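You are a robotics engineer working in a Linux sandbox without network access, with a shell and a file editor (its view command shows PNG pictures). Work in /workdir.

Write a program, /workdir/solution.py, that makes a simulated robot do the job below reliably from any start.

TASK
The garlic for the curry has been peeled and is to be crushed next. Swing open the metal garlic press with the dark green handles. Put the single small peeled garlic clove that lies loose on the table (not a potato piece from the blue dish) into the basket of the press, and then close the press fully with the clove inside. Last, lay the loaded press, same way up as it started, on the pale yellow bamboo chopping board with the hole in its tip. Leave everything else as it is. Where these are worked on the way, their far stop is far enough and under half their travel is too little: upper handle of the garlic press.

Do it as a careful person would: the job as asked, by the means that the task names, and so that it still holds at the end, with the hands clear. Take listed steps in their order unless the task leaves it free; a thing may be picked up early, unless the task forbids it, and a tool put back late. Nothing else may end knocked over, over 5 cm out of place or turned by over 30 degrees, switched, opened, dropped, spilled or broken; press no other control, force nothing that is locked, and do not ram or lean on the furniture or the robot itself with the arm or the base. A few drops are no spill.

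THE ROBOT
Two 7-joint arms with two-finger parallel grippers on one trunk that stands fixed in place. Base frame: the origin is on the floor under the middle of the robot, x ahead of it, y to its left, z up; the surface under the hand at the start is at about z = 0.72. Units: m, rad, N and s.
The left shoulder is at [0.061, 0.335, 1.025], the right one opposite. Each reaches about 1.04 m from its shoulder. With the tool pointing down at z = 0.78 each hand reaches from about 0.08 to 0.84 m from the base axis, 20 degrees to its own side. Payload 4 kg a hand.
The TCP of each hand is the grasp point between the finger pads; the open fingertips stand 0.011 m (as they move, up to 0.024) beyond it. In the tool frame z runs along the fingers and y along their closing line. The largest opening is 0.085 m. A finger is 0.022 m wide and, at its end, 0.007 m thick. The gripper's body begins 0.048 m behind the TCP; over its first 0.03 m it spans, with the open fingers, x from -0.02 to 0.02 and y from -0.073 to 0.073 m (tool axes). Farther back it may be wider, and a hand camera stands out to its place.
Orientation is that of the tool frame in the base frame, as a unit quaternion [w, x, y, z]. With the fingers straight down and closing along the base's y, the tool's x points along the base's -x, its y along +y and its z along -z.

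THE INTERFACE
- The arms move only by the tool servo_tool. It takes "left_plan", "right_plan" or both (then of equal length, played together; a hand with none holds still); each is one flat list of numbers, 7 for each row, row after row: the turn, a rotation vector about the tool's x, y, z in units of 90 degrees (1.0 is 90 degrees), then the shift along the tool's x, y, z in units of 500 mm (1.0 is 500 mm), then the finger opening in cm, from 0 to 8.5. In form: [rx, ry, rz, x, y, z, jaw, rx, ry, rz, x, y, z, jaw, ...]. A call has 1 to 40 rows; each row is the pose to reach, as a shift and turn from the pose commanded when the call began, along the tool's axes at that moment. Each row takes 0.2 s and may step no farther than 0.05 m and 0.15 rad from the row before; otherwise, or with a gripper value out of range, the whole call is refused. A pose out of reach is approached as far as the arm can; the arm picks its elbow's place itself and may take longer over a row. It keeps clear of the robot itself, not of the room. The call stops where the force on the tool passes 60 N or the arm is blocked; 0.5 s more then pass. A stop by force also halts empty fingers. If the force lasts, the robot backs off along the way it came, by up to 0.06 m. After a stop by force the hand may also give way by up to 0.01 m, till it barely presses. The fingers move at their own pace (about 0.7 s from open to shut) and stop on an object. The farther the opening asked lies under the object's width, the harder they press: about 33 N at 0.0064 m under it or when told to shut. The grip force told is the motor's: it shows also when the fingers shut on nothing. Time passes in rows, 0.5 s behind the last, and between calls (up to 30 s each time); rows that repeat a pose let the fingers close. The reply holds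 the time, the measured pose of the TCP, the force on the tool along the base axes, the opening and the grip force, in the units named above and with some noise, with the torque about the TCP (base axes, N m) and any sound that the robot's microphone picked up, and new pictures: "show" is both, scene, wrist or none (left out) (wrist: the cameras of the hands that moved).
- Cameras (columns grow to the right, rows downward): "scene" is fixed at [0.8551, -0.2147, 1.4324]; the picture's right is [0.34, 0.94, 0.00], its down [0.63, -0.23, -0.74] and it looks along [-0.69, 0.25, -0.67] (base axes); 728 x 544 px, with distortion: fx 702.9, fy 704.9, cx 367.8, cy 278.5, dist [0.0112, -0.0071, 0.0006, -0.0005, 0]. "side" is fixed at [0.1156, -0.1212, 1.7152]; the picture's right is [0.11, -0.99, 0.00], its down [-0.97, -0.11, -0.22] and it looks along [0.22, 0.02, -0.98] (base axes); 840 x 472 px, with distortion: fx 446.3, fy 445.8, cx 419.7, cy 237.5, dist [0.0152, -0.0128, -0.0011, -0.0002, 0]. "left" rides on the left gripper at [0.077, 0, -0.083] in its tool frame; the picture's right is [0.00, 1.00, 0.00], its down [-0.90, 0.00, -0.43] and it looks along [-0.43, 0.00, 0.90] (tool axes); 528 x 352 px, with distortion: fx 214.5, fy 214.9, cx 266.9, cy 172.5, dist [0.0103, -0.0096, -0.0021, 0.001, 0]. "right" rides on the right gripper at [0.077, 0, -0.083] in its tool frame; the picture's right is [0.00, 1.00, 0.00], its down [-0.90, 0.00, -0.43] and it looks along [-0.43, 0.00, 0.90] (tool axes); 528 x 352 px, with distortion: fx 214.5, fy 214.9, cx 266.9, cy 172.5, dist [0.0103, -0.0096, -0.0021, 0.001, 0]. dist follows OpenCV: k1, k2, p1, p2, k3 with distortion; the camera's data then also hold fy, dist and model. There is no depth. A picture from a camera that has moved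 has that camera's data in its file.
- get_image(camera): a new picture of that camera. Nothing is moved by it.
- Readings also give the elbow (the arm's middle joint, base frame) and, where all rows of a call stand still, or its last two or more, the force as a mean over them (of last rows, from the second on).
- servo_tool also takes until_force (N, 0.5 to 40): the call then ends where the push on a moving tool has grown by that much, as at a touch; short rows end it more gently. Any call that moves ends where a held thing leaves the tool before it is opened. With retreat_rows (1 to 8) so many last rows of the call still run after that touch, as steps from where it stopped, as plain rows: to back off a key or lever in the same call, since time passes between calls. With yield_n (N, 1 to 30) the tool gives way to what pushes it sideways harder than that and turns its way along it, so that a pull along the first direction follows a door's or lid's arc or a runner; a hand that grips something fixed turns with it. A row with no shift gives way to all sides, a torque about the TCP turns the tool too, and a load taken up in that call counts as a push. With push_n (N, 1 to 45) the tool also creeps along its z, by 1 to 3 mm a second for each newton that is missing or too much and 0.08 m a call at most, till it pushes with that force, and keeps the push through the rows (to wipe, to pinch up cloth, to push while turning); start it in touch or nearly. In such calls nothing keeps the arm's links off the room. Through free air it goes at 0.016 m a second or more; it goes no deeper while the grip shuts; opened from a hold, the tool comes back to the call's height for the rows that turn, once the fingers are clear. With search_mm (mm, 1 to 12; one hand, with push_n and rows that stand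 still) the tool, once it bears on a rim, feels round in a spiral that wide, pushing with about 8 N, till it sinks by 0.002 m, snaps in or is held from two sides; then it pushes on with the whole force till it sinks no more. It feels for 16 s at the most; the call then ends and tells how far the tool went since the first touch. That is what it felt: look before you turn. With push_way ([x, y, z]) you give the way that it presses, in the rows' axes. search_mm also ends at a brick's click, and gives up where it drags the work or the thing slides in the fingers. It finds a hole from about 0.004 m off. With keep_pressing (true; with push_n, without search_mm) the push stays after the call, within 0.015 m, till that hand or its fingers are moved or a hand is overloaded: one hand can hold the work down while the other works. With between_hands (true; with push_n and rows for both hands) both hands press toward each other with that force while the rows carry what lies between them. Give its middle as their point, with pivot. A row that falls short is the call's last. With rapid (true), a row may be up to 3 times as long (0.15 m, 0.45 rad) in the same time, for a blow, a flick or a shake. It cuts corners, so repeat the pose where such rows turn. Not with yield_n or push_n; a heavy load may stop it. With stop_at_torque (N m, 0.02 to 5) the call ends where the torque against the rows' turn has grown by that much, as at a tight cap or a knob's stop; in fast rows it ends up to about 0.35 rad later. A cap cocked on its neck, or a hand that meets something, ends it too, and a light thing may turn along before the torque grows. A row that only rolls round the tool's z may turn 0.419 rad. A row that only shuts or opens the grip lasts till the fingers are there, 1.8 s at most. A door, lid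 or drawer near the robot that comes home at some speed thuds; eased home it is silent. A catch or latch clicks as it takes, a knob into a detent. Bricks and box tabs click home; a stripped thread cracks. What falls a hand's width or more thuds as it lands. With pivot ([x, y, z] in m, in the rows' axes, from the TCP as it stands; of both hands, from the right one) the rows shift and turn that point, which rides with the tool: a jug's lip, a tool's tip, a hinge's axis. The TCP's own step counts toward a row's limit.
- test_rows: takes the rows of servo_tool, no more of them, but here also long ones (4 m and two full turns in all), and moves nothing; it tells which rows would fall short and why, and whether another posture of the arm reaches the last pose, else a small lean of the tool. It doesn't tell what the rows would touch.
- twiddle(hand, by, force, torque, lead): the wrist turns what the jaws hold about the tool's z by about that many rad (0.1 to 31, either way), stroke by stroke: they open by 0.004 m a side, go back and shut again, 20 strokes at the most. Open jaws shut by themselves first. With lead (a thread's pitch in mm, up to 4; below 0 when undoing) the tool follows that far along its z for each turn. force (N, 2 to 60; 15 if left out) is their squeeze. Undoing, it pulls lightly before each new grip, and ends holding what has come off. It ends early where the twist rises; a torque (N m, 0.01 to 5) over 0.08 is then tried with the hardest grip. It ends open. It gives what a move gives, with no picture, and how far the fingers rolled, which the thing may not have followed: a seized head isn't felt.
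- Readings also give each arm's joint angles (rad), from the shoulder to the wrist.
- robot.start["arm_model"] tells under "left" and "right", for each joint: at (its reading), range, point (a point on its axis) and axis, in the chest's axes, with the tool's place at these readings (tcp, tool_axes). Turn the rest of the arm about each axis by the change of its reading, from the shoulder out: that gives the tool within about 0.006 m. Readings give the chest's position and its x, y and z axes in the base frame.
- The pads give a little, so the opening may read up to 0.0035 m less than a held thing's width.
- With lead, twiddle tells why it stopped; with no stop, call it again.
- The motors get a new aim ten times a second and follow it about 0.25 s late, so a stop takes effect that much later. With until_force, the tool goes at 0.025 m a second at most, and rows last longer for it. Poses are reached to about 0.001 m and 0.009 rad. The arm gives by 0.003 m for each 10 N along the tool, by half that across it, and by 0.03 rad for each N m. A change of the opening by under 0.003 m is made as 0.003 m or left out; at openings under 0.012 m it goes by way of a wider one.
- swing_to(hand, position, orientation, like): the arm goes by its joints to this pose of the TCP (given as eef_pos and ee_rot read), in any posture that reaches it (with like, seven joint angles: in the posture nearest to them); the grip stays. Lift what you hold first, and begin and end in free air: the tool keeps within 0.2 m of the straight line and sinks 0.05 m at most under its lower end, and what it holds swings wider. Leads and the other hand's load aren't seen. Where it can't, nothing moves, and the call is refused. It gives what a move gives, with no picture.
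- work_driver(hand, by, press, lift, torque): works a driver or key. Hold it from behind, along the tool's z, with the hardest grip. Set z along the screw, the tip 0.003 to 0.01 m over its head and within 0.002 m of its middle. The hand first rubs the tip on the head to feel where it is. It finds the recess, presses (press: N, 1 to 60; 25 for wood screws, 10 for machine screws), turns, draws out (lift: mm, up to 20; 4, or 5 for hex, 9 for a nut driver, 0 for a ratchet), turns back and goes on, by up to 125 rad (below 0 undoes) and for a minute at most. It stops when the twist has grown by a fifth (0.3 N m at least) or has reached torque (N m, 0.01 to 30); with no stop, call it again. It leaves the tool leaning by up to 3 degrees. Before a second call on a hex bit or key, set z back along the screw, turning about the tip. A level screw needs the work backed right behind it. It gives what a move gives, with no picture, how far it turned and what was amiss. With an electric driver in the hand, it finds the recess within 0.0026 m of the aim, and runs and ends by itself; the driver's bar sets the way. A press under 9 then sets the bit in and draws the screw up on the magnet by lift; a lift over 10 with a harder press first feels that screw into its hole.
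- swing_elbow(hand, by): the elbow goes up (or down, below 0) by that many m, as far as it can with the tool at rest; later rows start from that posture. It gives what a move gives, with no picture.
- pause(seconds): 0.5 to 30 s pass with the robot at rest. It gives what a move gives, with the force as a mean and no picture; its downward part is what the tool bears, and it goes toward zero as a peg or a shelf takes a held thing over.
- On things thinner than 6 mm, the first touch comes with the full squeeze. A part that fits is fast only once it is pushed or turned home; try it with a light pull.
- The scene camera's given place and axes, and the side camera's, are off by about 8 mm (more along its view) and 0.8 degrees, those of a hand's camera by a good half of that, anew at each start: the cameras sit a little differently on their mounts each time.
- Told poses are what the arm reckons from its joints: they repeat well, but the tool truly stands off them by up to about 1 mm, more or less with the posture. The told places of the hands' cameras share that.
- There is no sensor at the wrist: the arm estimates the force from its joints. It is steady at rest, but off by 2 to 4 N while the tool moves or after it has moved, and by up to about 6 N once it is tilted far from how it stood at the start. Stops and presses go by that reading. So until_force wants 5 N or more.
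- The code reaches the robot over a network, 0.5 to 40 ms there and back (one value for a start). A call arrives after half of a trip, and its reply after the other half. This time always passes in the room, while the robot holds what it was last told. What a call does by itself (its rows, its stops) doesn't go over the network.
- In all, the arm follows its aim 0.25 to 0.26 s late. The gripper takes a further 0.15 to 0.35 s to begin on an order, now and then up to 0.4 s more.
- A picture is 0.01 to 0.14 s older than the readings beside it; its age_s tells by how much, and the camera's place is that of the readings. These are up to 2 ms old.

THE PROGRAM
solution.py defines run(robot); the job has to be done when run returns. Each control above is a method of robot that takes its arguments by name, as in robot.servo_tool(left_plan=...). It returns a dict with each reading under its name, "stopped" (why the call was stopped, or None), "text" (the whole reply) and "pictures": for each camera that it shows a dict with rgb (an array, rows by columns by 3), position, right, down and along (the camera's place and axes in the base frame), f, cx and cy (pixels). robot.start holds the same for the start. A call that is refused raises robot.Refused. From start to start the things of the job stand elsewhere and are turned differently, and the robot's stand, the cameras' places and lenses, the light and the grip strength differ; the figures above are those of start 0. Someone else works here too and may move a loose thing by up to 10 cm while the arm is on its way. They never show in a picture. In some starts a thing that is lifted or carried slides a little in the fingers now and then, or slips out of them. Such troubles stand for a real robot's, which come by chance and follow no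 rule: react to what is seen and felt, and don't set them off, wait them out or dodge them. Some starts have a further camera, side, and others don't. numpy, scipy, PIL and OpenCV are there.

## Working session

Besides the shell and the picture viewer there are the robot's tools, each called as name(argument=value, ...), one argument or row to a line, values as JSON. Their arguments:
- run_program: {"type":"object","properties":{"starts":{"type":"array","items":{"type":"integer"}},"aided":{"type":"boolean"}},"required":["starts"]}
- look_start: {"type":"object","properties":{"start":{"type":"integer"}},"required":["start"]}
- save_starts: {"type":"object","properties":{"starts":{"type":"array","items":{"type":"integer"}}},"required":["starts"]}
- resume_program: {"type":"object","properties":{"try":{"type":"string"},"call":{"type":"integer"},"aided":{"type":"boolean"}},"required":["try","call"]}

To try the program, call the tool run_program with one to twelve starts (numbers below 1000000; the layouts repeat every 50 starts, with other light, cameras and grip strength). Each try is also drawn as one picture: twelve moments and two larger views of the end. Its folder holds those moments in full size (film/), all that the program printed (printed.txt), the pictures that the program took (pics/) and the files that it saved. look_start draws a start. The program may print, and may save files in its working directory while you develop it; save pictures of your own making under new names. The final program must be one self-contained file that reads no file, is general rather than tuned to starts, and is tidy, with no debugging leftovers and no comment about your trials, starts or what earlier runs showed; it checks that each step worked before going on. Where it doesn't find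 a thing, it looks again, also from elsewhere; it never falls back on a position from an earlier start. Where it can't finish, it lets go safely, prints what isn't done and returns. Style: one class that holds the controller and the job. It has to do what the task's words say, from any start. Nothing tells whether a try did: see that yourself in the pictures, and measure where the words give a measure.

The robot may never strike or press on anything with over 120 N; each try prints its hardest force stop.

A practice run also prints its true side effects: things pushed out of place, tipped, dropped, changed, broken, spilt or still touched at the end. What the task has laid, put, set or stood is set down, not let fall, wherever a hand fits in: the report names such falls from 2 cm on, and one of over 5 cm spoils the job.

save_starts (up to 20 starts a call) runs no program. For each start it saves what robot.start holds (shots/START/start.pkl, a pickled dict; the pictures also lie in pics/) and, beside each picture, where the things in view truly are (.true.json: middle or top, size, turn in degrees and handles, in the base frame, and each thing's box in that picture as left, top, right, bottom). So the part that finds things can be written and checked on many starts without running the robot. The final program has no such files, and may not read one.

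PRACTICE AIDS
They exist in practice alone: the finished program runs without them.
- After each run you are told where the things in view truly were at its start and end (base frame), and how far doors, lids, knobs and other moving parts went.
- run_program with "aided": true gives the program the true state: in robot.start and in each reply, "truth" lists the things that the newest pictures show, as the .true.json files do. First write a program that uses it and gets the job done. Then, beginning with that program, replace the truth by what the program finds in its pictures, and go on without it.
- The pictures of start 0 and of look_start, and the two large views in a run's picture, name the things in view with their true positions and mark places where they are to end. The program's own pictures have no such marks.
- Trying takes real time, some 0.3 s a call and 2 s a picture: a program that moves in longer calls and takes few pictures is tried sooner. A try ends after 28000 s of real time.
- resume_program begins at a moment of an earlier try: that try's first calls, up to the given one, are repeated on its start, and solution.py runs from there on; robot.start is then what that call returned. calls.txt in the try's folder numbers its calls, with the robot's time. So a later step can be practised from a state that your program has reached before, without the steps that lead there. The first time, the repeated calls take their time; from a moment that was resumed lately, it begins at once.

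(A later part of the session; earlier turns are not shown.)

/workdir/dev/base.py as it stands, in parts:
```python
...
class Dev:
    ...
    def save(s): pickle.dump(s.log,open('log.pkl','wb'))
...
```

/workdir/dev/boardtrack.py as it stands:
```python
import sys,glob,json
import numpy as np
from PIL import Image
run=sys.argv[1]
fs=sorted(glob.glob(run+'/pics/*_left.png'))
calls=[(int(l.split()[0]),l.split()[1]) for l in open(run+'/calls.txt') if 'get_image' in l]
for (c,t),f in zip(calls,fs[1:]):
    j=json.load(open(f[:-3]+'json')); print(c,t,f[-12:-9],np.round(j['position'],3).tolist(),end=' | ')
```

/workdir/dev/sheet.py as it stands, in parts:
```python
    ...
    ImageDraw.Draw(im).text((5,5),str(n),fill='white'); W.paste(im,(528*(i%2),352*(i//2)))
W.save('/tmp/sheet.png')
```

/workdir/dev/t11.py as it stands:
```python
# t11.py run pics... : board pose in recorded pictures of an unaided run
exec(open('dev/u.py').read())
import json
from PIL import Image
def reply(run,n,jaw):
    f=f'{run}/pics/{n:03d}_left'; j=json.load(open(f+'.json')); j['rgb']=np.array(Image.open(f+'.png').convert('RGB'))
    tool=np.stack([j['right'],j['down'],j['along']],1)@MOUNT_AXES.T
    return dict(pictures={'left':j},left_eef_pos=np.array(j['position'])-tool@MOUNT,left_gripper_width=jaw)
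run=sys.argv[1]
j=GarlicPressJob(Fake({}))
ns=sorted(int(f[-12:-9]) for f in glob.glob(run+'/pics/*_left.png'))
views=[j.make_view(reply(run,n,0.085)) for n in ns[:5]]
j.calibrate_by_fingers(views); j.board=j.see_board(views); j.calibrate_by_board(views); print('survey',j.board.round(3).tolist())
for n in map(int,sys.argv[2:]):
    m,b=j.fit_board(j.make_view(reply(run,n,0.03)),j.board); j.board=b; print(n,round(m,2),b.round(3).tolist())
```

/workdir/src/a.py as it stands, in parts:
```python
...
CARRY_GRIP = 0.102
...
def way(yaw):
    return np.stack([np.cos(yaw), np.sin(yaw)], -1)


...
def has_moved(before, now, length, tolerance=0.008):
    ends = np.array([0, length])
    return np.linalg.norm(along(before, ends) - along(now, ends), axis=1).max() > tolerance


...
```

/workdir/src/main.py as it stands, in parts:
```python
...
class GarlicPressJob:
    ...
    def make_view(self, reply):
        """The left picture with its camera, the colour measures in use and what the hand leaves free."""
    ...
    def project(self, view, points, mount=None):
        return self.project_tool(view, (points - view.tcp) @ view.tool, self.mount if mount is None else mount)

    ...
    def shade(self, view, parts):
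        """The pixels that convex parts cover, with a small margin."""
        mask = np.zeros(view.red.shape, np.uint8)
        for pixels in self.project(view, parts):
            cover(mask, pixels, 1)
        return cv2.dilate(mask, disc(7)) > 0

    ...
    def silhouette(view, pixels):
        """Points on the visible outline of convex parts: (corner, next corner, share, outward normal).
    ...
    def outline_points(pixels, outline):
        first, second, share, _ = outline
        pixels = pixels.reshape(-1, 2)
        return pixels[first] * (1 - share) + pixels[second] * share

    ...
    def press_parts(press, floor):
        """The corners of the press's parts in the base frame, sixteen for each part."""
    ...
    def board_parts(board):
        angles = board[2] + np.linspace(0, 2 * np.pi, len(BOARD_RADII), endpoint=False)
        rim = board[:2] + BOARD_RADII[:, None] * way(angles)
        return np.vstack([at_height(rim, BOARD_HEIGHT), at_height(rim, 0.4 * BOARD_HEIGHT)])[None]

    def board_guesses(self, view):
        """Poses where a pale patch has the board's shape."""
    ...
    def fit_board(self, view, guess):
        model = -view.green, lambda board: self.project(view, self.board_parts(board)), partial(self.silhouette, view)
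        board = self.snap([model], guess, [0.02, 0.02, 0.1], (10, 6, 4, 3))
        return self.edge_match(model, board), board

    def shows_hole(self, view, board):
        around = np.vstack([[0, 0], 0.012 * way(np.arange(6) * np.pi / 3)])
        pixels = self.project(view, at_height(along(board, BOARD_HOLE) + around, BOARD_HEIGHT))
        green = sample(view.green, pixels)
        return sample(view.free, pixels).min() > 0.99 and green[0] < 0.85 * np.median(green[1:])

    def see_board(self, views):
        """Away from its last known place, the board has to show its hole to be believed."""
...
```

run_program(
  starts=[296,298,292,295,287,261,315,328,402,419],
)

```text
start 296: the program ran to its end; ended at 246 s after 160 calls; force stops 0; side effects: none; picture: runs/045_start296/film.png
truly, at the start (base frame, m): upper handle of the garlic press middle [0.417, 0.045, 0.752], turned to -0.0 degrees (shut 0.0, open 125.0); peeled garlic clove middle [0.437, -0.024, 0.725], turned -111.0 degrees; basket of the garlic press top [0.349, 0.042, 0.726], turned 2.0 degrees; garlic press middle [0.407, 0.044, 0.738], turned 2.0 degrees; bamboo chopping board top [0.579, 0.239, 0.73], turned 90.0 degrees; peeled onion middle [0.41, 0.256, 0.749], turned 130.0 degrees; bamboo chopping board middle [0.569, 0.249, 0.725], turned 116.0 degrees; carrot peeling middle [0.64, 0.102, 0.746], turned 94.0 degrees; carrot peeling middle [0.647, 0.111, 0.743], turned 91.0 degrees; onion skin middle [0.63, 0.062, 0.751], turned 86.0 degrees; onion skin middle [0.646, 0.082, 0.744], turned 90.0 degrees; block of curry roux middle [0.428, -0.159, 0.733], turned 90.0 degrees; block of curry roux middle [0.461, -0.159, 0.733], turned 90.0 degrees; block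 of curry roux middle [0.428, -0.121, 0.733], turned 90.0 degrees; block of curry roux middle [0.461, -0.121, 0.733], turned 90.0 degrees; outer onion layer middle [0.677, 0.093, 0.751], turned 90.0 degrees
truly, at the end (base frame, m): upper handle of the garlic press middle [0.575, 0.236, 0.763], turned to -0.0 degrees (shut 0.0, open 125.0); peeled garlic clove middle [-12.45, 79.249, -99.994], turned -107.0 degrees; basket of the garlic press top [0.545, 0.297, 0.736], turned -64.0 degrees; garlic press middle [0.571, 0.245, 0.749], turned -64.0 degrees; bamboo chopping board top [0.579, 0.239, 0.73], turned 90.0 degrees; bamboo chopping board middle [0.569, 0.249, 0.725], turned 116.0 degrees; peeled onion middle [0.41, 0.256, 0.749], turned 130.0 degrees; rice cooker lid middle [0.525, -0.51, 0.901], turned to -0.0 degrees (shut 0.0, open 92.0); carrot peeling middle [0.647, 0.111, 0.743], turned 91.0 degrees; carrot peeling middle [0.64, 0.102, 0.746], turned 94.0 degrees; onion skin middle [0.646, 0.082, 0.744], turned 90.0 degrees; onion skin middle [0.63, 0.062, 0.751], turned 86.0 degrees; curry plate middle [0.805, 0.335, 0.742], turned 90.0 degrees; outer onion layer middle [0.677, 0.093, 0.751], turned 90.0 degrees; onion skin middle [0.695, 0.096, 0.737], turned 90.0 degrees; folded paper box middle [0.664, 0.05, 0.74], turned 79.0 degrees
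truly, parts that move: upper handle of the garlic press turns from 0 (shut) to 125 (open) degrees: -0 at the start, -0 to 125 on the way, -0 at the end; rice cooker lid turns from 0 (shut) to 92 (open) degrees: -0 at the start, -0 to -0 on the way, -0 at the end
The loaded press lies shut on the board.

start 298: the program ran to its end; ended at 253 s after 163 calls; force stops 0; side effects: none; picture: runs/045_start298/film.png
truly, at the start (base frame, m): upper handle of the garlic press middle [0.332, -0.064, 0.752], turned to -0.0 degrees (shut 0.0, open 125.0); peeled garlic clove middle [0.297, -0.143, 0.725], turned 165.0 degrees; basket of the garlic press top [0.396, -0.088, 0.726], turned 160.0 degrees; garlic press middle [0.342, -0.068, 0.738], turned 160.0 degrees; bamboo chopping board top [0.478, 0.139, 0.73], turned 90.0 degrees; bamboo chopping board middle [0.469, 0.149, 0.725], turned 116.0 degrees; peeled onion middle [0.31, 0.156, 0.749], turned 130.0 degrees; dial middle [0.64, -0.235, 0.768], turned to 0.0 degrees (shut 0.0, open 355.0); small black dish middle [0.47, -0.235, 0.73], turned 90.0 degrees; piece of potato middle [0.533, -0.345, 0.735], turned -87.0 degrees; carrot peeling middle [0.547, 0.011, 0.743], turned 91.0 degrees; carrot peeling middle [0.54, 0.002, 0.746], turned 94.0 degrees; block of curry roux middle [0.362, -0.259, 0.733], turned 90.0 degrees; block of curry roux middle [0.362, -0.221, 0.733], turned 90.0 degrees; piece of carrot middle [0.399, -0.354, 0.737], turned -25.0 degrees; onion skin middle [0.53, -0.037, 0.751], turned 86.0 degrees
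truly, at the end (base frame, m): upper handle of the garlic press middle [0.476, 0.137, 0.763], turned to -0.0 degrees (shut 0.0, open 125.0); peeled garlic clove middle [-12.581, 79.144, -99.994], turned -101.0 degrees; basket of the garlic press top [0.445, 0.198, 0.737], turned -64.0 degrees; garlic press middle [0.471, 0.146, 0.749], turned -64.0 degrees; bamboo chopping board top [0.478, 0.139, 0.73], turned 90.0 degrees; bamboo chopping board middle [0.469, 0.149, 0.725], turned 116.0 degrees; rice cooker lid middle [0.425, -0.61, 0.901], turned to -0.0 degrees (shut 0.0, open 92.0); peeled onion middle [0.31, 0.156, 0.749], turned 130.0 degrees; carrot peeling middle [0.547, 0.011, 0.743], turned 91.0 degrees; carrot peeling middle [0.54, 0.002, 0.746], turned 94.0 degrees; onion skin middle [0.546, -0.018, 0.744], turned 90.0 degrees; curry plate middle [0.705, 0.235, 0.742], turned 90.0 degrees; onion skin middle [0.53, -0.037, 0.751], turned 86.0 degrees; outer onion layer middle [0.577, -0.007, 0.751], turned 90.0 degrees; onion skin middle [0.595, -0.004, 0.737], turned 90.0 degrees; folded paper box middle [0.564, -0.05, 0.74], turned 79.0 degrees
truly, parts that move: upper handle of the garlic press turns from 0 (shut) to 125 (open) degrees: -0 at the start, -0 to 125 on the way, -0 at the end; dial turns from 0 (shut) to 355 (open) degrees: 0 at the start, 0 to 0 on the way, 0 at the end; rice cooker lid turns from 0 (shut) to 92 (open) degrees: -0 at the start, -0 to -0 on the way, -0 at the end; rice cooker COOK key slides from 0 (shut) to 2 (open) mm: -0 at the start, -0 to -0 on the way, -0 at the end; rice cooker OFF key slides from 0 (shut) to 2 (open) mm: -0 at the start, -0 to -0 on the way, -0 at the end; rice cooker WARM key slides from 0 (shut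) to 2 (open) mm: -0 at the start, -0 to -0 on the way, -0 at the end
The loaded press lies shut on the board.

start 292: the program ran to its end; ended at 266 s after 166 calls; force stops 0; side effects: none; picture: runs/045_start292/film.png
truly, at the start (base frame, m): upper handle of the garlic press middle [0.386, -0.124, 0.752], turned to -0.0 degrees (shut 0.0, open 125.0); peeled garlic clove middle [0.371, 0.068, 0.725], turned 11.0 degrees; basket of the garlic press top [0.32, -0.109, 0.726], turned -13.0 degrees; garlic press middle [0.377, -0.122, 0.738], turned -13.0 degrees; bamboo chopping board top [0.528, 0.139, 0.73], turned 90.0 degrees; bamboo chopping board middle [0.519, 0.149, 0.725], turned 116.0 degrees; carrot peeling middle [0.597, 0.011, 0.743], turned 91.0 degrees; carrot peeling middle [0.59, 0.002, 0.746], turned 94.0 degrees; onion skin middle [0.58, -0.037, 0.751], turned 86.0 degrees; outer onion layer middle [0.627, -0.007, 0.751], turned 90.0 degrees; onion skin middle [0.596, -0.018, 0.744], turned 90.0 degrees; onion skin middle [0.645, -0.003, 0.737], turned 90.0 degrees; peeled onion middle [0.36, 0.156, 0.749], turned 130.0 degrees; folded paper box middle [0.614, -0.05, 0.74], turned 79.0 degrees; onion end middle [0.579, -0.09, 0.726], turned 110.0 degrees; block of curry roux middle [0.412, -0.221, 0.733], turned 90.0 degrees
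truly, at the end (base frame, m): upper handle of the garlic press middle [0.526, 0.137, 0.763], turned to -0.0 degrees (shut 0.0, open 125.0); peeled garlic clove middle [-12.53, 79.147, -99.995], turned 75.0 degrees; basket of the garlic press top [0.495, 0.198, 0.737], turned -64.0 degrees; garlic press middle [0.521, 0.146, 0.749], turned -64.0 degrees; bamboo chopping board top [0.528, 0.139, 0.73], turned 90.0 degrees; bamboo chopping board middle [0.519, 0.149, 0.725], turned 116.0 degrees; rice cooker lid middle [0.475, -0.61, 0.901], turned to -0.0 degrees (shut 0.0, open 92.0); peeled onion middle [0.36, 0.156, 0.749], turned 130.0 degrees; carrot peeling middle [0.597, 0.011, 0.743], turned 91.0 degrees; carrot peeling middle [0.59, 0.002, 0.746], turned 94.0 degrees; onion skin middle [0.596, -0.018, 0.744], turned 90.0 degrees; curry plate middle [0.755, 0.235, 0.742], turned 90.0 degrees; onion skin middle [0.58, -0.037, 0.751], turned 86.0 degrees; outer onion layer middle [0.627, -0.007, 0.751], turned 90.0 degrees; onion skin middle [0.645, -0.003, 0.737], turned 90.0 degrees; folded paper box middle [0.614, -0.05, 0.74], turned 79.0 degrees
truly, parts that move: upper handle of the garlic press turns from 0 (shut) to 125 (open) degrees: -0 at the start, -0 to 125 on the way, -0 at the end; rice cooker lid turns from 0 (shut) to 92 (open) degrees: -0 at the start, -0 to -0 on the way, -0 at the end; rice cooker COOK key slides from 0 (shut) to 2 (open) mm: -0 at the start, -0 to -0 on the way, -0 at the end; rice cooker OFF key slides from 0 (shut) to 2 (open) mm: -0 at the start, -0 to -0 on the way, -0 at the end
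The loaded press lies shut on the board.

start 295: the program ran to its end; ended at 329 s after 215 calls; force stops 0; side effects: none; picture: runs/045_start295/film.png
truly, at the start (base frame, m): upper handle of the garlic press middle [0.429, -0.112, 0.752], turned to -0.0 degrees (shut 0.0, open 125.0); peeled garlic clove middle [0.433, -0.015, 0.725], turned 124.0 degrees; basket of the garlic press top [0.368, -0.081, 0.726], turned -27.0 degrees; garlic press middle [0.42, -0.107, 0.738], turned -27.0 degrees; bamboo chopping board top [0.578, 0.139, 0.73], turned 90.0 degrees; peeled onion middle [0.41, 0.157, 0.749], turned 130.0 degrees; piece of carrot middle [0.463, -0.345, 0.738], turned 109.0 degrees; block of curry roux middle [0.462, -0.259, 0.733], turned 90.0 degrees; block of curry roux middle [0.429, -0.259, 0.733], turned 90.0 degrees; piece of carrot middle [0.499, -0.354, 0.737], turned -25.0 degrees; piece of carrot middle [0.443, -0.378, 0.736], turned 90.0 degrees; rice cooker lid middle [0.525, -0.61, 0.901], turned to -0.0 degrees (shut 0.0, open 92.0); white dish middle [0.475, -0.375, 0.74], turned 90.0 degrees; block of curry roux middle [0.462, -0.221, 0.733], turned 90.0 degrees; block of curry roux middle [0.429, -0.221, 0.733], turned 90.0 degrees; piece of carrot middle [0.503, -0.391, 0.738], turned 112.0 degrees
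truly, at the end (base frame, m): upper handle of the garlic press middle [0.575, 0.137, 0.763], turned to -0.0 degrees (shut 0.0, open 125.0); peeled garlic clove middle [-12.48, 79.147, -99.995], turned 72.0 degrees; basket of the garlic press top [0.546, 0.198, 0.736], turned -64.0 degrees; garlic press middle [0.571, 0.146, 0.749], turned -64.0 degrees; bamboo chopping board top [0.578, 0.139, 0.73], turned 90.0 degrees; bamboo chopping board middle [0.568, 0.149, 0.725], turned 116.0 degrees; peeled onion middle [0.41, 0.157, 0.749], turned 130.0 degrees; carrot peeling middle [0.647, 0.011, 0.743], turned 91.0 degrees; carrot peeling middle [0.64, 0.002, 0.746], turned 94.0 degrees; rice cooker lid middle [0.525, -0.61, 0.901], turned to -0.0 degrees (shut 0.0, open 92.0); onion skin middle [0.646, -0.018, 0.744], turned 90.0 degrees; curry plate middle [0.805, 0.235, 0.742], turned 90.0 degrees; onion skin middle [0.63, -0.037, 0.751], turned 86.0 degrees; outer onion layer middle [0.677, -0.007, 0.751], turned 90.0 degrees; onion skin middle [0.695, -0.003, 0.737], turned 90.0 degrees; folded paper box middle [0.664, -0.05, 0.74], turned 79.0 degrees
truly, parts that move: upper handle of the garlic press turns from 0 (shut) to 125 (open) degrees: -0 at the start, -0 to 125 on the way, -0 at the end; rice cooker lid turns from 0 (shut) to 92 (open) degrees: -0 at the start, -0 to -0 on the way, -0 at the end
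While putting the clove into the basket: the press is not where it was.
The loaded press lies shut on the board.

start 287: the program ran to its end; ended at 294 s after 185 calls; force stops 0; side effects: none; picture: runs/045_start287/film.png
truly, at the start (base frame, m): upper handle of the garlic press middle [0.36, -0.055, 0.752], turned to -0.0 degrees (shut 0.0, open 125.0); peeled garlic clove middle [0.325, 0.107, 0.725], turned 76.0 degrees; basket of the garlic press top [0.424, -0.031, 0.726], turned -159.0 degrees; garlic press middle [0.37, -0.051, 0.738], turned -159.0 degrees; bamboo chopping board top [0.529, 0.189, 0.73], turned 90.0 degrees; small black dish middle [0.52, -0.185, 0.73], turned 90.0 degrees; block of curry roux middle [0.411, -0.209, 0.733], turned 90.0 degrees; block of curry roux middle [0.411, -0.171, 0.733], turned 90.0 degrees; dial middle [0.69, -0.185, 0.768], turned to 0.0 degrees (shut 0.0, open 355.0); piece of carrot middle [0.449, -0.304, 0.737], turned -25.0 degrees; piece of potato middle [0.583, -0.295, 0.735], turned -87.0 degrees; roux tray middle [0.395, -0.19, 0.73], turned 90.0 degrees; block of curry roux middle [0.378, -0.209, 0.733], turned 90.0 degrees; block of curry roux middle [0.378, -0.171, 0.733], turned 90.0 degrees; piece of carrot middle [0.413, -0.296, 0.738], turned 109.0 degrees; blue dish middle [0.595, -0.325, 0.743], turned 90.0 degrees
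truly, at the end (base frame, m): upper handle of the garlic press middle [0.526, 0.186, 0.763], turned to -0.0 degrees (shut 0.0, open 125.0); peeled garlic clove middle [-12.499, 79.202, -99.995], turned 68.0 degrees; basket of the garlic press top [0.495, 0.247, 0.737], turned -64.0 degrees; garlic press middle [0.521, 0.195, 0.749], turned -64.0 degrees; bamboo chopping board top [0.529, 0.189, 0.73], turned 90.0 degrees; bamboo chopping board middle [0.519, 0.199, 0.725], turned 116.0 degrees; rice cooker lid middle [0.475, -0.56, 0.901], turned to -0.0 degrees (shut 0.0, open 92.0); peeled onion middle [0.36, 0.206, 0.749], turned 130.0 degrees; carrot peeling middle [0.597, 0.061, 0.743], turned 91.0 degrees; carrot peeling middle [0.59, 0.052, 0.746], turned 94.0 degrees; onion skin middle [0.596, 0.032, 0.744], turned 90.0 degrees; curry plate middle [0.755, 0.285, 0.742], turned 90.0 degrees; onion skin middle [0.58, 0.012, 0.751], turned 86.0 degrees; outer onion layer middle [0.627, 0.043, 0.751], turned 90.0 degrees; onion skin middle [0.645, 0.046, 0.737], turned 90.0 degrees; folded paper box middle [0.614, 0.0, 0.74], turned 79.0 degrees
truly, parts that move: upper handle of the garlic press turns from 0 (shut) to 125 (open) degrees: -0 at the start, -0 to 125 on the way, -0 at the end; dial turns from 0 (shut) to 355 (open) degrees: 0 at the start, 0 to 0 on the way, 0 at the end; rice cooker lid turns from 0 (shut) to 92 (open) degrees: -0 at the start, -0 to -0 on the way, -0 at the end; rice cooker OFF key slides from 0 (shut) to 2 (open) mm: -0 at the start, -0 to -0 on the way, -0 at the end; rice cooker COOK key slides from 0 (shut) to 2 (open) mm: -0 at the start, -0 to -0 on the way, -0 at the end; rice cooker WARM key slides from 0 (shut) to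 2 (open) mm: -0 at the start, -0 to -0 on the way, -0 at the end
While opening the press: the press is not where it was.
The loaded press lies shut on the board.

start 261: the program ran to its end; ended at 257 s after 170 calls; force stops 0; side effects: none; picture: runs/045_start261/film.png
truly, at the start (base frame, m): upper handle of the garlic press middle [0.37, 0.024, 0.752], turned to -0.0 degrees (shut 0.0, open 125.0); peeled garlic clove middle [0.574, -0.101, 0.725], turned -8.0 degrees; basket of the garlic press top [0.361, -0.044, 0.726], turned 82.0 degrees; garlic press middle [0.369, 0.014, 0.738], turned 82.0 degrees; bamboo chopping board top [0.578, 0.189, 0.73], turned 90.0 degrees; peeled onion middle [0.41, 0.207, 0.749], turned 130.0 degrees; bamboo chopping board middle [0.568, 0.199, 0.725], turned 116.0 degrees; block of curry roux middle [0.429, -0.171, 0.733], turned 90.0 degrees; block of curry roux middle [0.429, -0.209, 0.733], turned 90.0 degrees; block of curry roux middle [0.462, -0.171, 0.733], turned 90.0 degrees; block of curry roux middle [0.462, -0.209, 0.733], turned 90.0 degrees; roux tray middle [0.445, -0.19, 0.73], turned 90.0 degrees; piece of carrot middle [0.463, -0.295, 0.738], turned 109.0 degrees; carrot peeling middle [0.647, 0.061, 0.743], turned 91.0 degrees; carrot peeling middle [0.64, 0.052, 0.746], turned 94.0 degrees; piece of carrot middle [0.443, -0.328, 0.736], turned 90.0 degrees
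truly, at the end (base frame, m): upper handle of the garlic press middle [0.576, 0.188, 0.763], turned to -0.0 degrees (shut 0.0, open 125.0); peeled garlic clove middle [-12.48, 79.197, -99.995], turned 50.0 degrees; basket of the garlic press top [0.546, 0.249, 0.736], turned -64.0 degrees; garlic press middle [0.571, 0.197, 0.749], turned -64.0 degrees; bamboo chopping board top [0.578, 0.189, 0.73], turned 90.0 degrees; bamboo chopping board middle [0.568, 0.199, 0.725], turned 116.0 degrees; peeled onion middle [0.41, 0.207, 0.749], turned 130.0 degrees; rice cooker lid middle [0.525, -0.56, 0.901], turned to -0.0 degrees (shut 0.0, open 92.0); carrot peeling middle [0.647, 0.061, 0.743], turned 91.0 degrees; carrot peeling middle [0.64, 0.052, 0.746], turned 94.0 degrees; onion skin middle [0.646, 0.032, 0.744], turned 90.0 degrees; curry plate middle [0.805, 0.285, 0.742], turned 90.0 degrees; onion skin middle [0.63, 0.013, 0.751], turned 86.0 degrees; outer onion layer middle [0.677, 0.043, 0.751], turned 90.0 degrees; onion skin middle [0.695, 0.047, 0.737], turned 90.0 degrees; folded paper box middle [0.664, 0.0, 0.74], turned 79.0 degrees
truly, parts that move: upper handle of the garlic press turns from 0 (shut) to 125 (open) degrees: -0 at the start, -0 to 125 on the way, -0 at the end; rice cooker lid turns from 0 (shut) to 92 (open) degrees: -0 at the start, -0 to -0 on the way, -0 at the end; rice cooker OFF key slides from 0 (shut) to 2 (open) mm: -0 at the start, -0 to -0 on the way, -0 at the end; dial turns from 0 (shut) to 355 (open) degrees: 0 at the start, 0 to 0 on the way, 0 at the end
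The loaded press lies shut on the board.

start 315: the program ran to its end; ended at 274 s after 177 calls; force stops 0; side effects: none; picture: runs/045_start315/film.png
truly, at the start (base frame, m): upper handle of the garlic press middle [0.46, -0.108, 0.752], turned to -0.0 degrees (shut 0.0, open 125.0); peeled garlic clove middle [0.386, -0.08, 0.725], turned 41.0 degrees; basket of the garlic press top [0.46, -0.04, 0.726], turned -90.0 degrees; garlic press middle [0.46, -0.098, 0.738], turned -90.0 degrees; bamboo chopping board top [0.528, 0.189, 0.73], turned 90.0 degrees; small black dish middle [0.52, -0.185, 0.73], turned 90.0 degrees; block of curry roux middle [0.412, -0.209, 0.733], turned 90.0 degrees; piece of carrot middle [0.449, -0.304, 0.737], turned -25.0 degrees; block of curry roux middle [0.412, -0.171, 0.733], turned 90.0 degrees; piece of carrot middle [0.413, -0.295, 0.738], turned 109.0 degrees; piece of potato middle [0.583, -0.295, 0.735], turned -87.0 degrees; peeled onion middle [0.36, 0.206, 0.749], turned 130.0 degrees; piece of carrot middle [0.453, -0.341, 0.738], turned 112.0 degrees; block of curry roux middle [0.379, -0.209, 0.733], turned 90.0 degrees; white dish middle [0.425, -0.325, 0.74], turned 90.0 degrees; roux tray middle [0.395, -0.19, 0.73], turned 90.0 degrees
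truly, at the end (base frame, m): upper handle of the garlic press middle [0.526, 0.188, 0.763], turned to -0.0 degrees (shut 0.0, open 125.0); peeled garlic clove middle [-12.531, 79.197, -99.995], turned 78.0 degrees; basket of the garlic press top [0.494, 0.249, 0.737], turned -64.0 degrees; garlic press middle [0.52, 0.197, 0.749], turned -64.0 degrees; bamboo chopping board top [0.528, 0.189, 0.73], turned 90.0 degrees; bamboo chopping board middle [0.518, 0.199, 0.725], turned 116.0 degrees; rice cooker lid middle [0.475, -0.56, 0.901], turned to -0.0 degrees (shut 0.0, open 92.0); peeled onion middle [0.36, 0.206, 0.749], turned 130.0 degrees; carrot peeling middle [0.597, 0.061, 0.743], turned 91.0 degrees; carrot peeling middle [0.59, 0.052, 0.746], turned 94.0 degrees; onion skin middle [0.596, 0.032, 0.744], turned 90.0 degrees; curry plate middle [0.755, 0.285, 0.742], turned 90.0 degrees; onion skin middle [0.58, 0.013, 0.751], turned 86.0 degrees; outer onion layer middle [0.627, 0.043, 0.751], turned 90.0 degrees; onion skin middle [0.645, 0.047, 0.737], turned 90.0 degrees; folded paper box middle [0.614, 0.0, 0.74], turned 79.0 degrees
truly, parts that move: upper handle of the garlic press turns from 0 (shut) to 125 (open) degrees: -0 at the start, -0 to 125 on the way, -0 at the end; rice cooker lid turns from 0 (shut) to 92 (open) degrees: -0 at the start, -0 to -0 on the way, -0 at the end; rice cooker OFF key slides from 0 (shut) to 2 (open) mm: -0 at the start, -0 to -0 on the way, -0 at the end; rice cooker COOK key slides from 0 (shut) to 2 (open) mm: -0 at the start, -0 to -0 on the way, -0 at the end
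While opening the press: the press is not where it was.
The loaded press lies shut on the board.

start 328: the program ran to its end; ended at 829 s after 782 calls; force stops 0; side effects: none; picture: runs/045_start328/film.png
truly, at the start (base frame, m): upper handle of the garlic press middle [0.44, -0.086, 0.752], turned to -0.0 degrees (shut 0.0, open 125.0); peeled garlic clove middle [0.378, 0.056, 0.725], turned -20.0 degrees; basket of the garlic press top [0.379, -0.055, 0.726], turned -27.0 degrees; garlic press middle [0.431, -0.081, 0.738], turned -27.0 degrees; bamboo chopping board top [0.579, 0.139, 0.73], turned 90.0 degrees; peeled onion middle [0.41, 0.156, 0.749], turned 130.0 degrees; block of curry roux middle [0.428, -0.221, 0.733], turned 90.0 degrees; block of curry roux middle [0.461, -0.221, 0.733], turned 90.0 degrees; block of curry roux middle [0.428, -0.259, 0.733], turned 90.0 degrees; block of curry roux middle [0.461, -0.259, 0.733], turned 90.0 degrees; roux tray middle [0.445, -0.24, 0.73], turned 90.0 degrees; piece of carrot middle [0.463, -0.346, 0.738], turned 109.0 degrees; bamboo chopping board middle [0.569, 0.149, 0.725], turned 116.0 degrees; small black dish middle [0.57, -0.235, 0.73], turned 90.0 degrees; piece of carrot middle [0.499, -0.354, 0.737], turned -25.0 degrees; piece of carrot middle [0.443, -0.378, 0.736], turned 90.0 degrees
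truly, at the end (base frame, m): upper handle of the garlic press middle [0.41, -0.014, 0.752], turned to -0.0 degrees (shut 0.0, open 125.0); peeled garlic clove middle [-12.45, 79.149, -99.994], turned -111.0 degrees; basket of the garlic press top [0.431, 0.051, 0.726], turned -108.0 degrees; garlic press middle [0.414, -0.004, 0.738], turned -108.0 degrees; bamboo chopping board top [0.579, 0.139, 0.73], turned 90.0 degrees; peeled onion middle [0.41, 0.156, 0.749], turned 130.0 degrees; onion skin middle [0.63, -0.038, 0.751], turned 86.0 degrees; carrot peeling middle [0.64, 0.002, 0.746], turned 94.0 degrees; bamboo chopping board middle [0.569, 0.149, 0.725], turned 116.0 degrees; carrot peeling middle [0.647, 0.011, 0.743], turned 91.0 degrees; onion skin middle [0.646, -0.018, 0.744], turned 90.0 degrees; rice cooker lid middle [0.525, -0.61, 0.901], turned to -0.0 degrees (shut 0.0, open 92.0); outer onion layer middle [0.677, -0.007, 0.751], turned 90.0 degrees; onion end middle [0.629, -0.09, 0.726], turned 110.0 degrees; folded paper box middle [0.664, -0.05, 0.74], turned 79.0 degrees; onion skin middle [0.695, -0.004, 0.737], turned 90.0 degrees
truly, parts that move: upper handle of the garlic press turns from 0 (shut) to 125 (open) degrees: -0 at the start, -0 to 125 on the way, -0 at the end; rice cooker lid turns from 0 (shut) to 92 (open) degrees: -0 at the start, -0 to -0 on the way, -0 at the end; rice cooker COOK key slides from 0 (shut) to 2 (open) mm: -0 at the start, -0 to -0 on the way, -0 at the end; rice cooker OFF key slides from 0 (shut) to 2 (open) mm: -0 at the start, -0 to -0 on the way, -0 at the end
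While laying the press on the board: the board is not where it was.
While laying the press on the board: the board is not where it was.
While laying the press on the board: the board is not where it was.
While laying the press on the board: the board is not where it was.
While laying the press on the board: the board is not where it was.
While laying the press on the board: the board is not where it was.
While laying the press on the board: the board is not where it was.
While laying the press on the board: the board is not where it was.
While laying the press on the board: the board is not where it was.
While laying the press on the board: the board is not where it was.
While laying the press on the board: the board is not where it was.
While laying the press on the board: the board is not where it was.
Not done: laying the press on the board and what follows it.

start 402: the program ran to its end; ended at 299 s after 192 calls; force stops 0; side effects: none; picture: runs/045_start402/film.png
truly, at the start (base frame, m): upper handle of the garlic press middle [0.304, -0.06, 0.752], turned to -0.0 degrees (shut 0.0, open 125.0); peeled garlic clove middle [0.327, -0.182, 0.725], turned 66.0 degrees; basket of the garlic press top [0.312, 0.008, 0.726], turned -96.0 degrees; garlic press middle [0.306, -0.05, 0.738], turned -96.0 degrees; bamboo chopping board top [0.528, 0.139, 0.73], turned 90.0 degrees; peeled onion middle [0.36, 0.156, 0.749], turned 130.0 degrees; bamboo chopping board middle [0.519, 0.149, 0.725], turned 116.0 degrees; block of curry roux middle [0.412, -0.221, 0.733], turned 90.0 degrees; block of curry roux middle [0.379, -0.221, 0.733], turned 90.0 degrees; block of curry roux middle [0.412, -0.259, 0.733], turned 90.0 degrees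; block of curry roux middle [0.379, -0.259, 0.733], turned 90.0 degrees; roux tray middle [0.395, -0.24, 0.73], turned 90.0 degrees; small black dish middle [0.52, -0.235, 0.73], turned 90.0 degrees; piece of carrot middle [0.413, -0.345, 0.738], turned 109.0 degrees; onion skin middle [0.58, -0.037, 0.751], turned 86.0 degrees; piece of carrot middle [0.449, -0.354, 0.737], turned -25.0 degrees
truly, at the end (base frame, m): upper handle of the garlic press middle [0.526, 0.137, 0.763], turned to -0.0 degrees (shut 0.0, open 125.0); peeled garlic clove middle [-12.53, 79.147, -99.995], turned 68.0 degrees; basket of the garlic press top [0.496, 0.198, 0.736], turned -64.0 degrees; garlic press middle [0.522, 0.146, 0.749], turned -64.0 degrees; bamboo chopping board top [0.528, 0.139, 0.73], turned 90.0 degrees; bamboo chopping board middle [0.519, 0.149, 0.725], turned 116.0 degrees; rice cooker lid middle [0.475, -0.61, 0.901], turned to -0.0 degrees (shut 0.0, open 92.0); peeled onion middle [0.36, 0.156, 0.749], turned 130.0 degrees; carrot peeling middle [0.597, 0.011, 0.743], turned 91.0 degrees; carrot peeling middle [0.59, 0.002, 0.746], turned 94.0 degrees; onion skin middle [0.596, -0.018, 0.744], turned 90.0 degrees; curry plate middle [0.755, 0.235, 0.742], turned 90.0 degrees; onion skin middle [0.58, -0.037, 0.751], turned 86.0 degrees; outer onion layer middle [0.627, -0.007, 0.751], turned 90.0 degrees; onion skin middle [0.645, -0.003, 0.737], turned 90.0 degrees; folded paper box middle [0.614, -0.05, 0.74], turned 79.0 degrees
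truly, parts that move: upper handle of the garlic press turns from 0 (shut) to 125 (open) degrees: -0 at the start, -0 to 125 on the way, -0 at the end; rice cooker lid turns from 0 (shut) to 92 (open) degrees: -0 at the start, -0 to -0 on the way, -0 at the end; rice cooker COOK key slides from 0 (shut) to 2 (open) mm: -0 at the start, -0 to -0 on the way, -0 at the end; rice cooker OFF key slides from 0 (shut) to 2 (open) mm: -0 at the start, -0 to -0 on the way, -0 at the end
While opening the press: the press is not where it was.
The loaded press lies shut on the board.

start 419: the program ran to its end; ended at 242 s after 155 calls; force stops 0; side effects: none; picture: runs/045_start419/film.png
truly, at the start (base frame, m): upper handle of the garlic press middle [0.336, -0.06, 0.752], turned to -0.0 degrees (shut 0.0, open 125.0); peeled garlic clove middle [0.322, 0.046, 0.725], turned 68.0 degrees; basket of the garlic press top [0.401, -0.04, 0.726], turned -163.0 degrees; garlic press middle [0.346, -0.057, 0.738], turned -163.0 degrees; bamboo chopping board top [0.529, 0.189, 0.73], turned 90.0 degrees; small black dish middle [0.52, -0.185, 0.73], turned 90.0 degrees; block of curry roux middle [0.411, -0.209, 0.733], turned 90.0 degrees; block of curry roux middle [0.411, -0.171, 0.733], turned 90.0 degrees; dial middle [0.69, -0.185, 0.768], turned to 0.0 degrees (shut 0.0, open 355.0); piece of carrot middle [0.449, -0.304, 0.737], turned -25.0 degrees; piece of potato middle [0.583, -0.295, 0.735], turned -87.0 degrees; piece of carrot middle [0.413, -0.296, 0.738], turned 109.0 degrees; block of curry roux middle [0.378, -0.209, 0.733], turned 90.0 degrees; roux tray middle [0.395, -0.19, 0.73], turned 90.0 degrees; block of curry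 roux middle [0.378, -0.171, 0.733], turned 90.0 degrees; piece of carrot middle [0.452, -0.342, 0.738], turned 112.0 degrees
truly, at the end (base frame, m): upper handle of the garlic press middle [0.525, 0.187, 0.763], turned to -0.0 degrees (shut 0.0, open 125.0); peeled garlic clove middle [-12.5, 79.202, -99.995], turned 72.0 degrees; basket of the garlic press top [0.494, 0.248, 0.736], turned -63.0 degrees; garlic press middle [0.52, 0.196, 0.749], turned -63.0 degrees; bamboo chopping board top [0.529, 0.189, 0.73], turned 90.0 degrees; bamboo chopping board middle [0.519, 0.199, 0.725], turned 116.0 degrees; rice cooker lid middle [0.475, -0.56, 0.901], turned to -0.0 degrees (shut 0.0, open 92.0); peeled onion middle [0.36, 0.206, 0.749], turned 130.0 degrees; carrot peeling middle [0.597, 0.061, 0.743], turned 91.0 degrees; carrot peeling middle [0.59, 0.052, 0.746], turned 94.0 degrees; onion skin middle [0.596, 0.032, 0.744], turned 90.0 degrees; curry plate middle [0.755, 0.285, 0.742], turned 90.0 degrees; onion skin middle [0.58, 0.012, 0.751], turned 86.0 degrees; outer onion layer middle [0.627, 0.043, 0.751], turned 90.0 degrees; onion skin middle [0.645, 0.046, 0.737], turned 90.0 degrees; folded paper box middle [0.614, 0.0, 0.74], turned 79.0 degrees
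truly, parts that move: upper handle of the garlic press turns from 0 (shut) to 125 (open) degrees: -0 at the start, -0 to 125 on the way, -0 at the end; dial turns from 0 (shut) to 355 (open) degrees: 0 at the start, 0 to 0 on the way, 0 at the end; rice cooker lid turns from 0 (shut) to 92 (open) degrees: -0 at the start, -0 to -0 on the way, -0 at the end; rice cooker OFF key slides from 0 (shut) to 2 (open) mm: -0 at the start, -0 to -0 on the way, -0 at the end; rice cooker COOK key slides from 0 (shut) to 2 (open) mm: -0 at the start, -0 to -0 on the way, -0 at the end; rice cooker WARM key slides from 0 (shut) to 2 (open) mm: -0 at the start, -0 to -0 on the way, -0 at the end; rice cooker MENU key slides from 0 (shut) to 2 (open) mm: -0 at the start, -0 to -0 on the way, -0 at the end
The loaded press lies shut on the board.
```

```bash
cd /workdir && python3 dev/boardtrack.py runs/045_start328 | tr '|' '\n' | sed -n 33,66p | tr '\n' '|'
```

```text
 127 216.9 152 [0.384, -0.091, 0.882] | 130 220.4 156 [0.384, -0.092, 0.829] | 133 223.1 159 [0.384, -0.093, 0.86] | 135 224.4 161 [0.417, -0.095, 0.87] | 137 226.0 163 [0.465, -0.1, 0.87] | 139 227.4 165 [0.498, -0.101, 0.87] | 141 228.8 167 [0.521, -0.067, 0.87] | 143 230.1 170 [0.547, -0.033, 0.869] | 145 231.5 172 [0.57, 0.002, 0.87] | 147 232.8 174 [0.594, 0.038, 0.87] | 149 234.0 176 [0.609, 0.062, 0.871] | 150 234.1 177 [0.609, 0.062, 0.871] | 152 235.7 179 [0.594, 0.039, 0.87] | 154 237.1 181 [0.569, 0.001, 0.87] | 156 238.4 183 [0.546, -0.032, 0.87] | 158 239.8 185 [0.521, -0.067, 0.87] | 160 241.2 187 [0.498, -0.101, 0.869] | 162 242.6 190 [0.464, -0.1, 0.87] | 164 243.9 192 [0.416, -0.096, 0.87] | 166 245.1 194 [0.384, -0.092, 0.87] | 173 258.1 202 [0.529, -0.001, 1.053] | 176 262.8 205 [0.618, 0.076, 1.053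] | 179 266.6 208 [0.385, -0.09, 0.953] | 181 267.9 210 [0.384, -0.091, 0.883] | 184 271.4 214 [0.383, -0.091, 0.83] | 187 274.1 217 [0.383, -0.092, 0.861] | 189 275.4 219 [0.384, -0.113, 0.87] | 191 276.8 221 [0.386, -0.137, 0.871] | 193 278.2 223 [0.421, -0.11, 0.871] | 195 279.5 225 [0.453, -0.082, 0.871] | 197 280.9 227 [0.487, -0.054, 0.87] | 199 282.3 229 [0.521, -0.023, 0.871] | 201 283.6 231 [0.554, 0.007, 0.87] | 203 285.0 233 [0.586, 0.04, 0.871] |
```

```bash
cd /workdir && cat > dev/t12.py <<'E'
# t12.py run survey-board-pic pic : board beside the held press, drawn
exec(open('dev/t11.py').read().split("for n in map")[0])
a,n=map(int,sys.argv[2:4])
j.board=j.see_board([j.make_view(reply(run,a,0.034))]); print('before',j.board.round(3).tolist())
r=reply(run,n,0.021); v=j.make_view(r)
yaw=np.arctan2(-v.tool[0,1],v.tool[1,1]); p=np.r_[r['left_eef_pos'][:2]-CARRY_GRIP*way(yaw-np.pi),yaw-np.pi,0]
v.free[j.shade(v,j.press_parts(p,0.04))]=0
im=cv2.resize(v.picture['rgb'],None,fx=2,fy=2,interpolation=cv2.INTER_CUBIC)
im[cv2.resize(v.free,None,fx=2,fy=2)<.5]//=2
for g in (j.board,*j.board_guesses(v)):
    m,b=j.fit_board(v,g); print(g.round(3).tolist(),round(m,2),b.round(3).tolist(),j.shows_hole(v,b),has_moved(j.board,b,0.05))
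for b,col in ((j.board,(0,0,255)),(j.fit_board(v,j.board)[1],(0,255,0))):
    px=j.project(v,j.board_parts(b)); o=j.silhouette(v,px); print(len(o[0]))
    for q in j.outline_points(px,o): cv2.circle(im,tuple(int(x) for x in 2*q+.5),1,col,-1)
Image.fromarray(im).save('/tmp/sheet.png')
E
python3 dev/t12.py runs/045_start328 205 177
```

```text
survey [0.571, 0.138, 2.012]
before [0.572, 0.138, 2.025]
[0.572, 0.138, 2.025] 0.72 [0.571, 0.138, 2.217] False True
[0.385, 0.207, 3.316] 0.51 [0.389, 0.212, 3.4] False True
[0.571, 0.138, 2.269] 0.72 [0.571, 0.138, 2.291] False True
137
137
```

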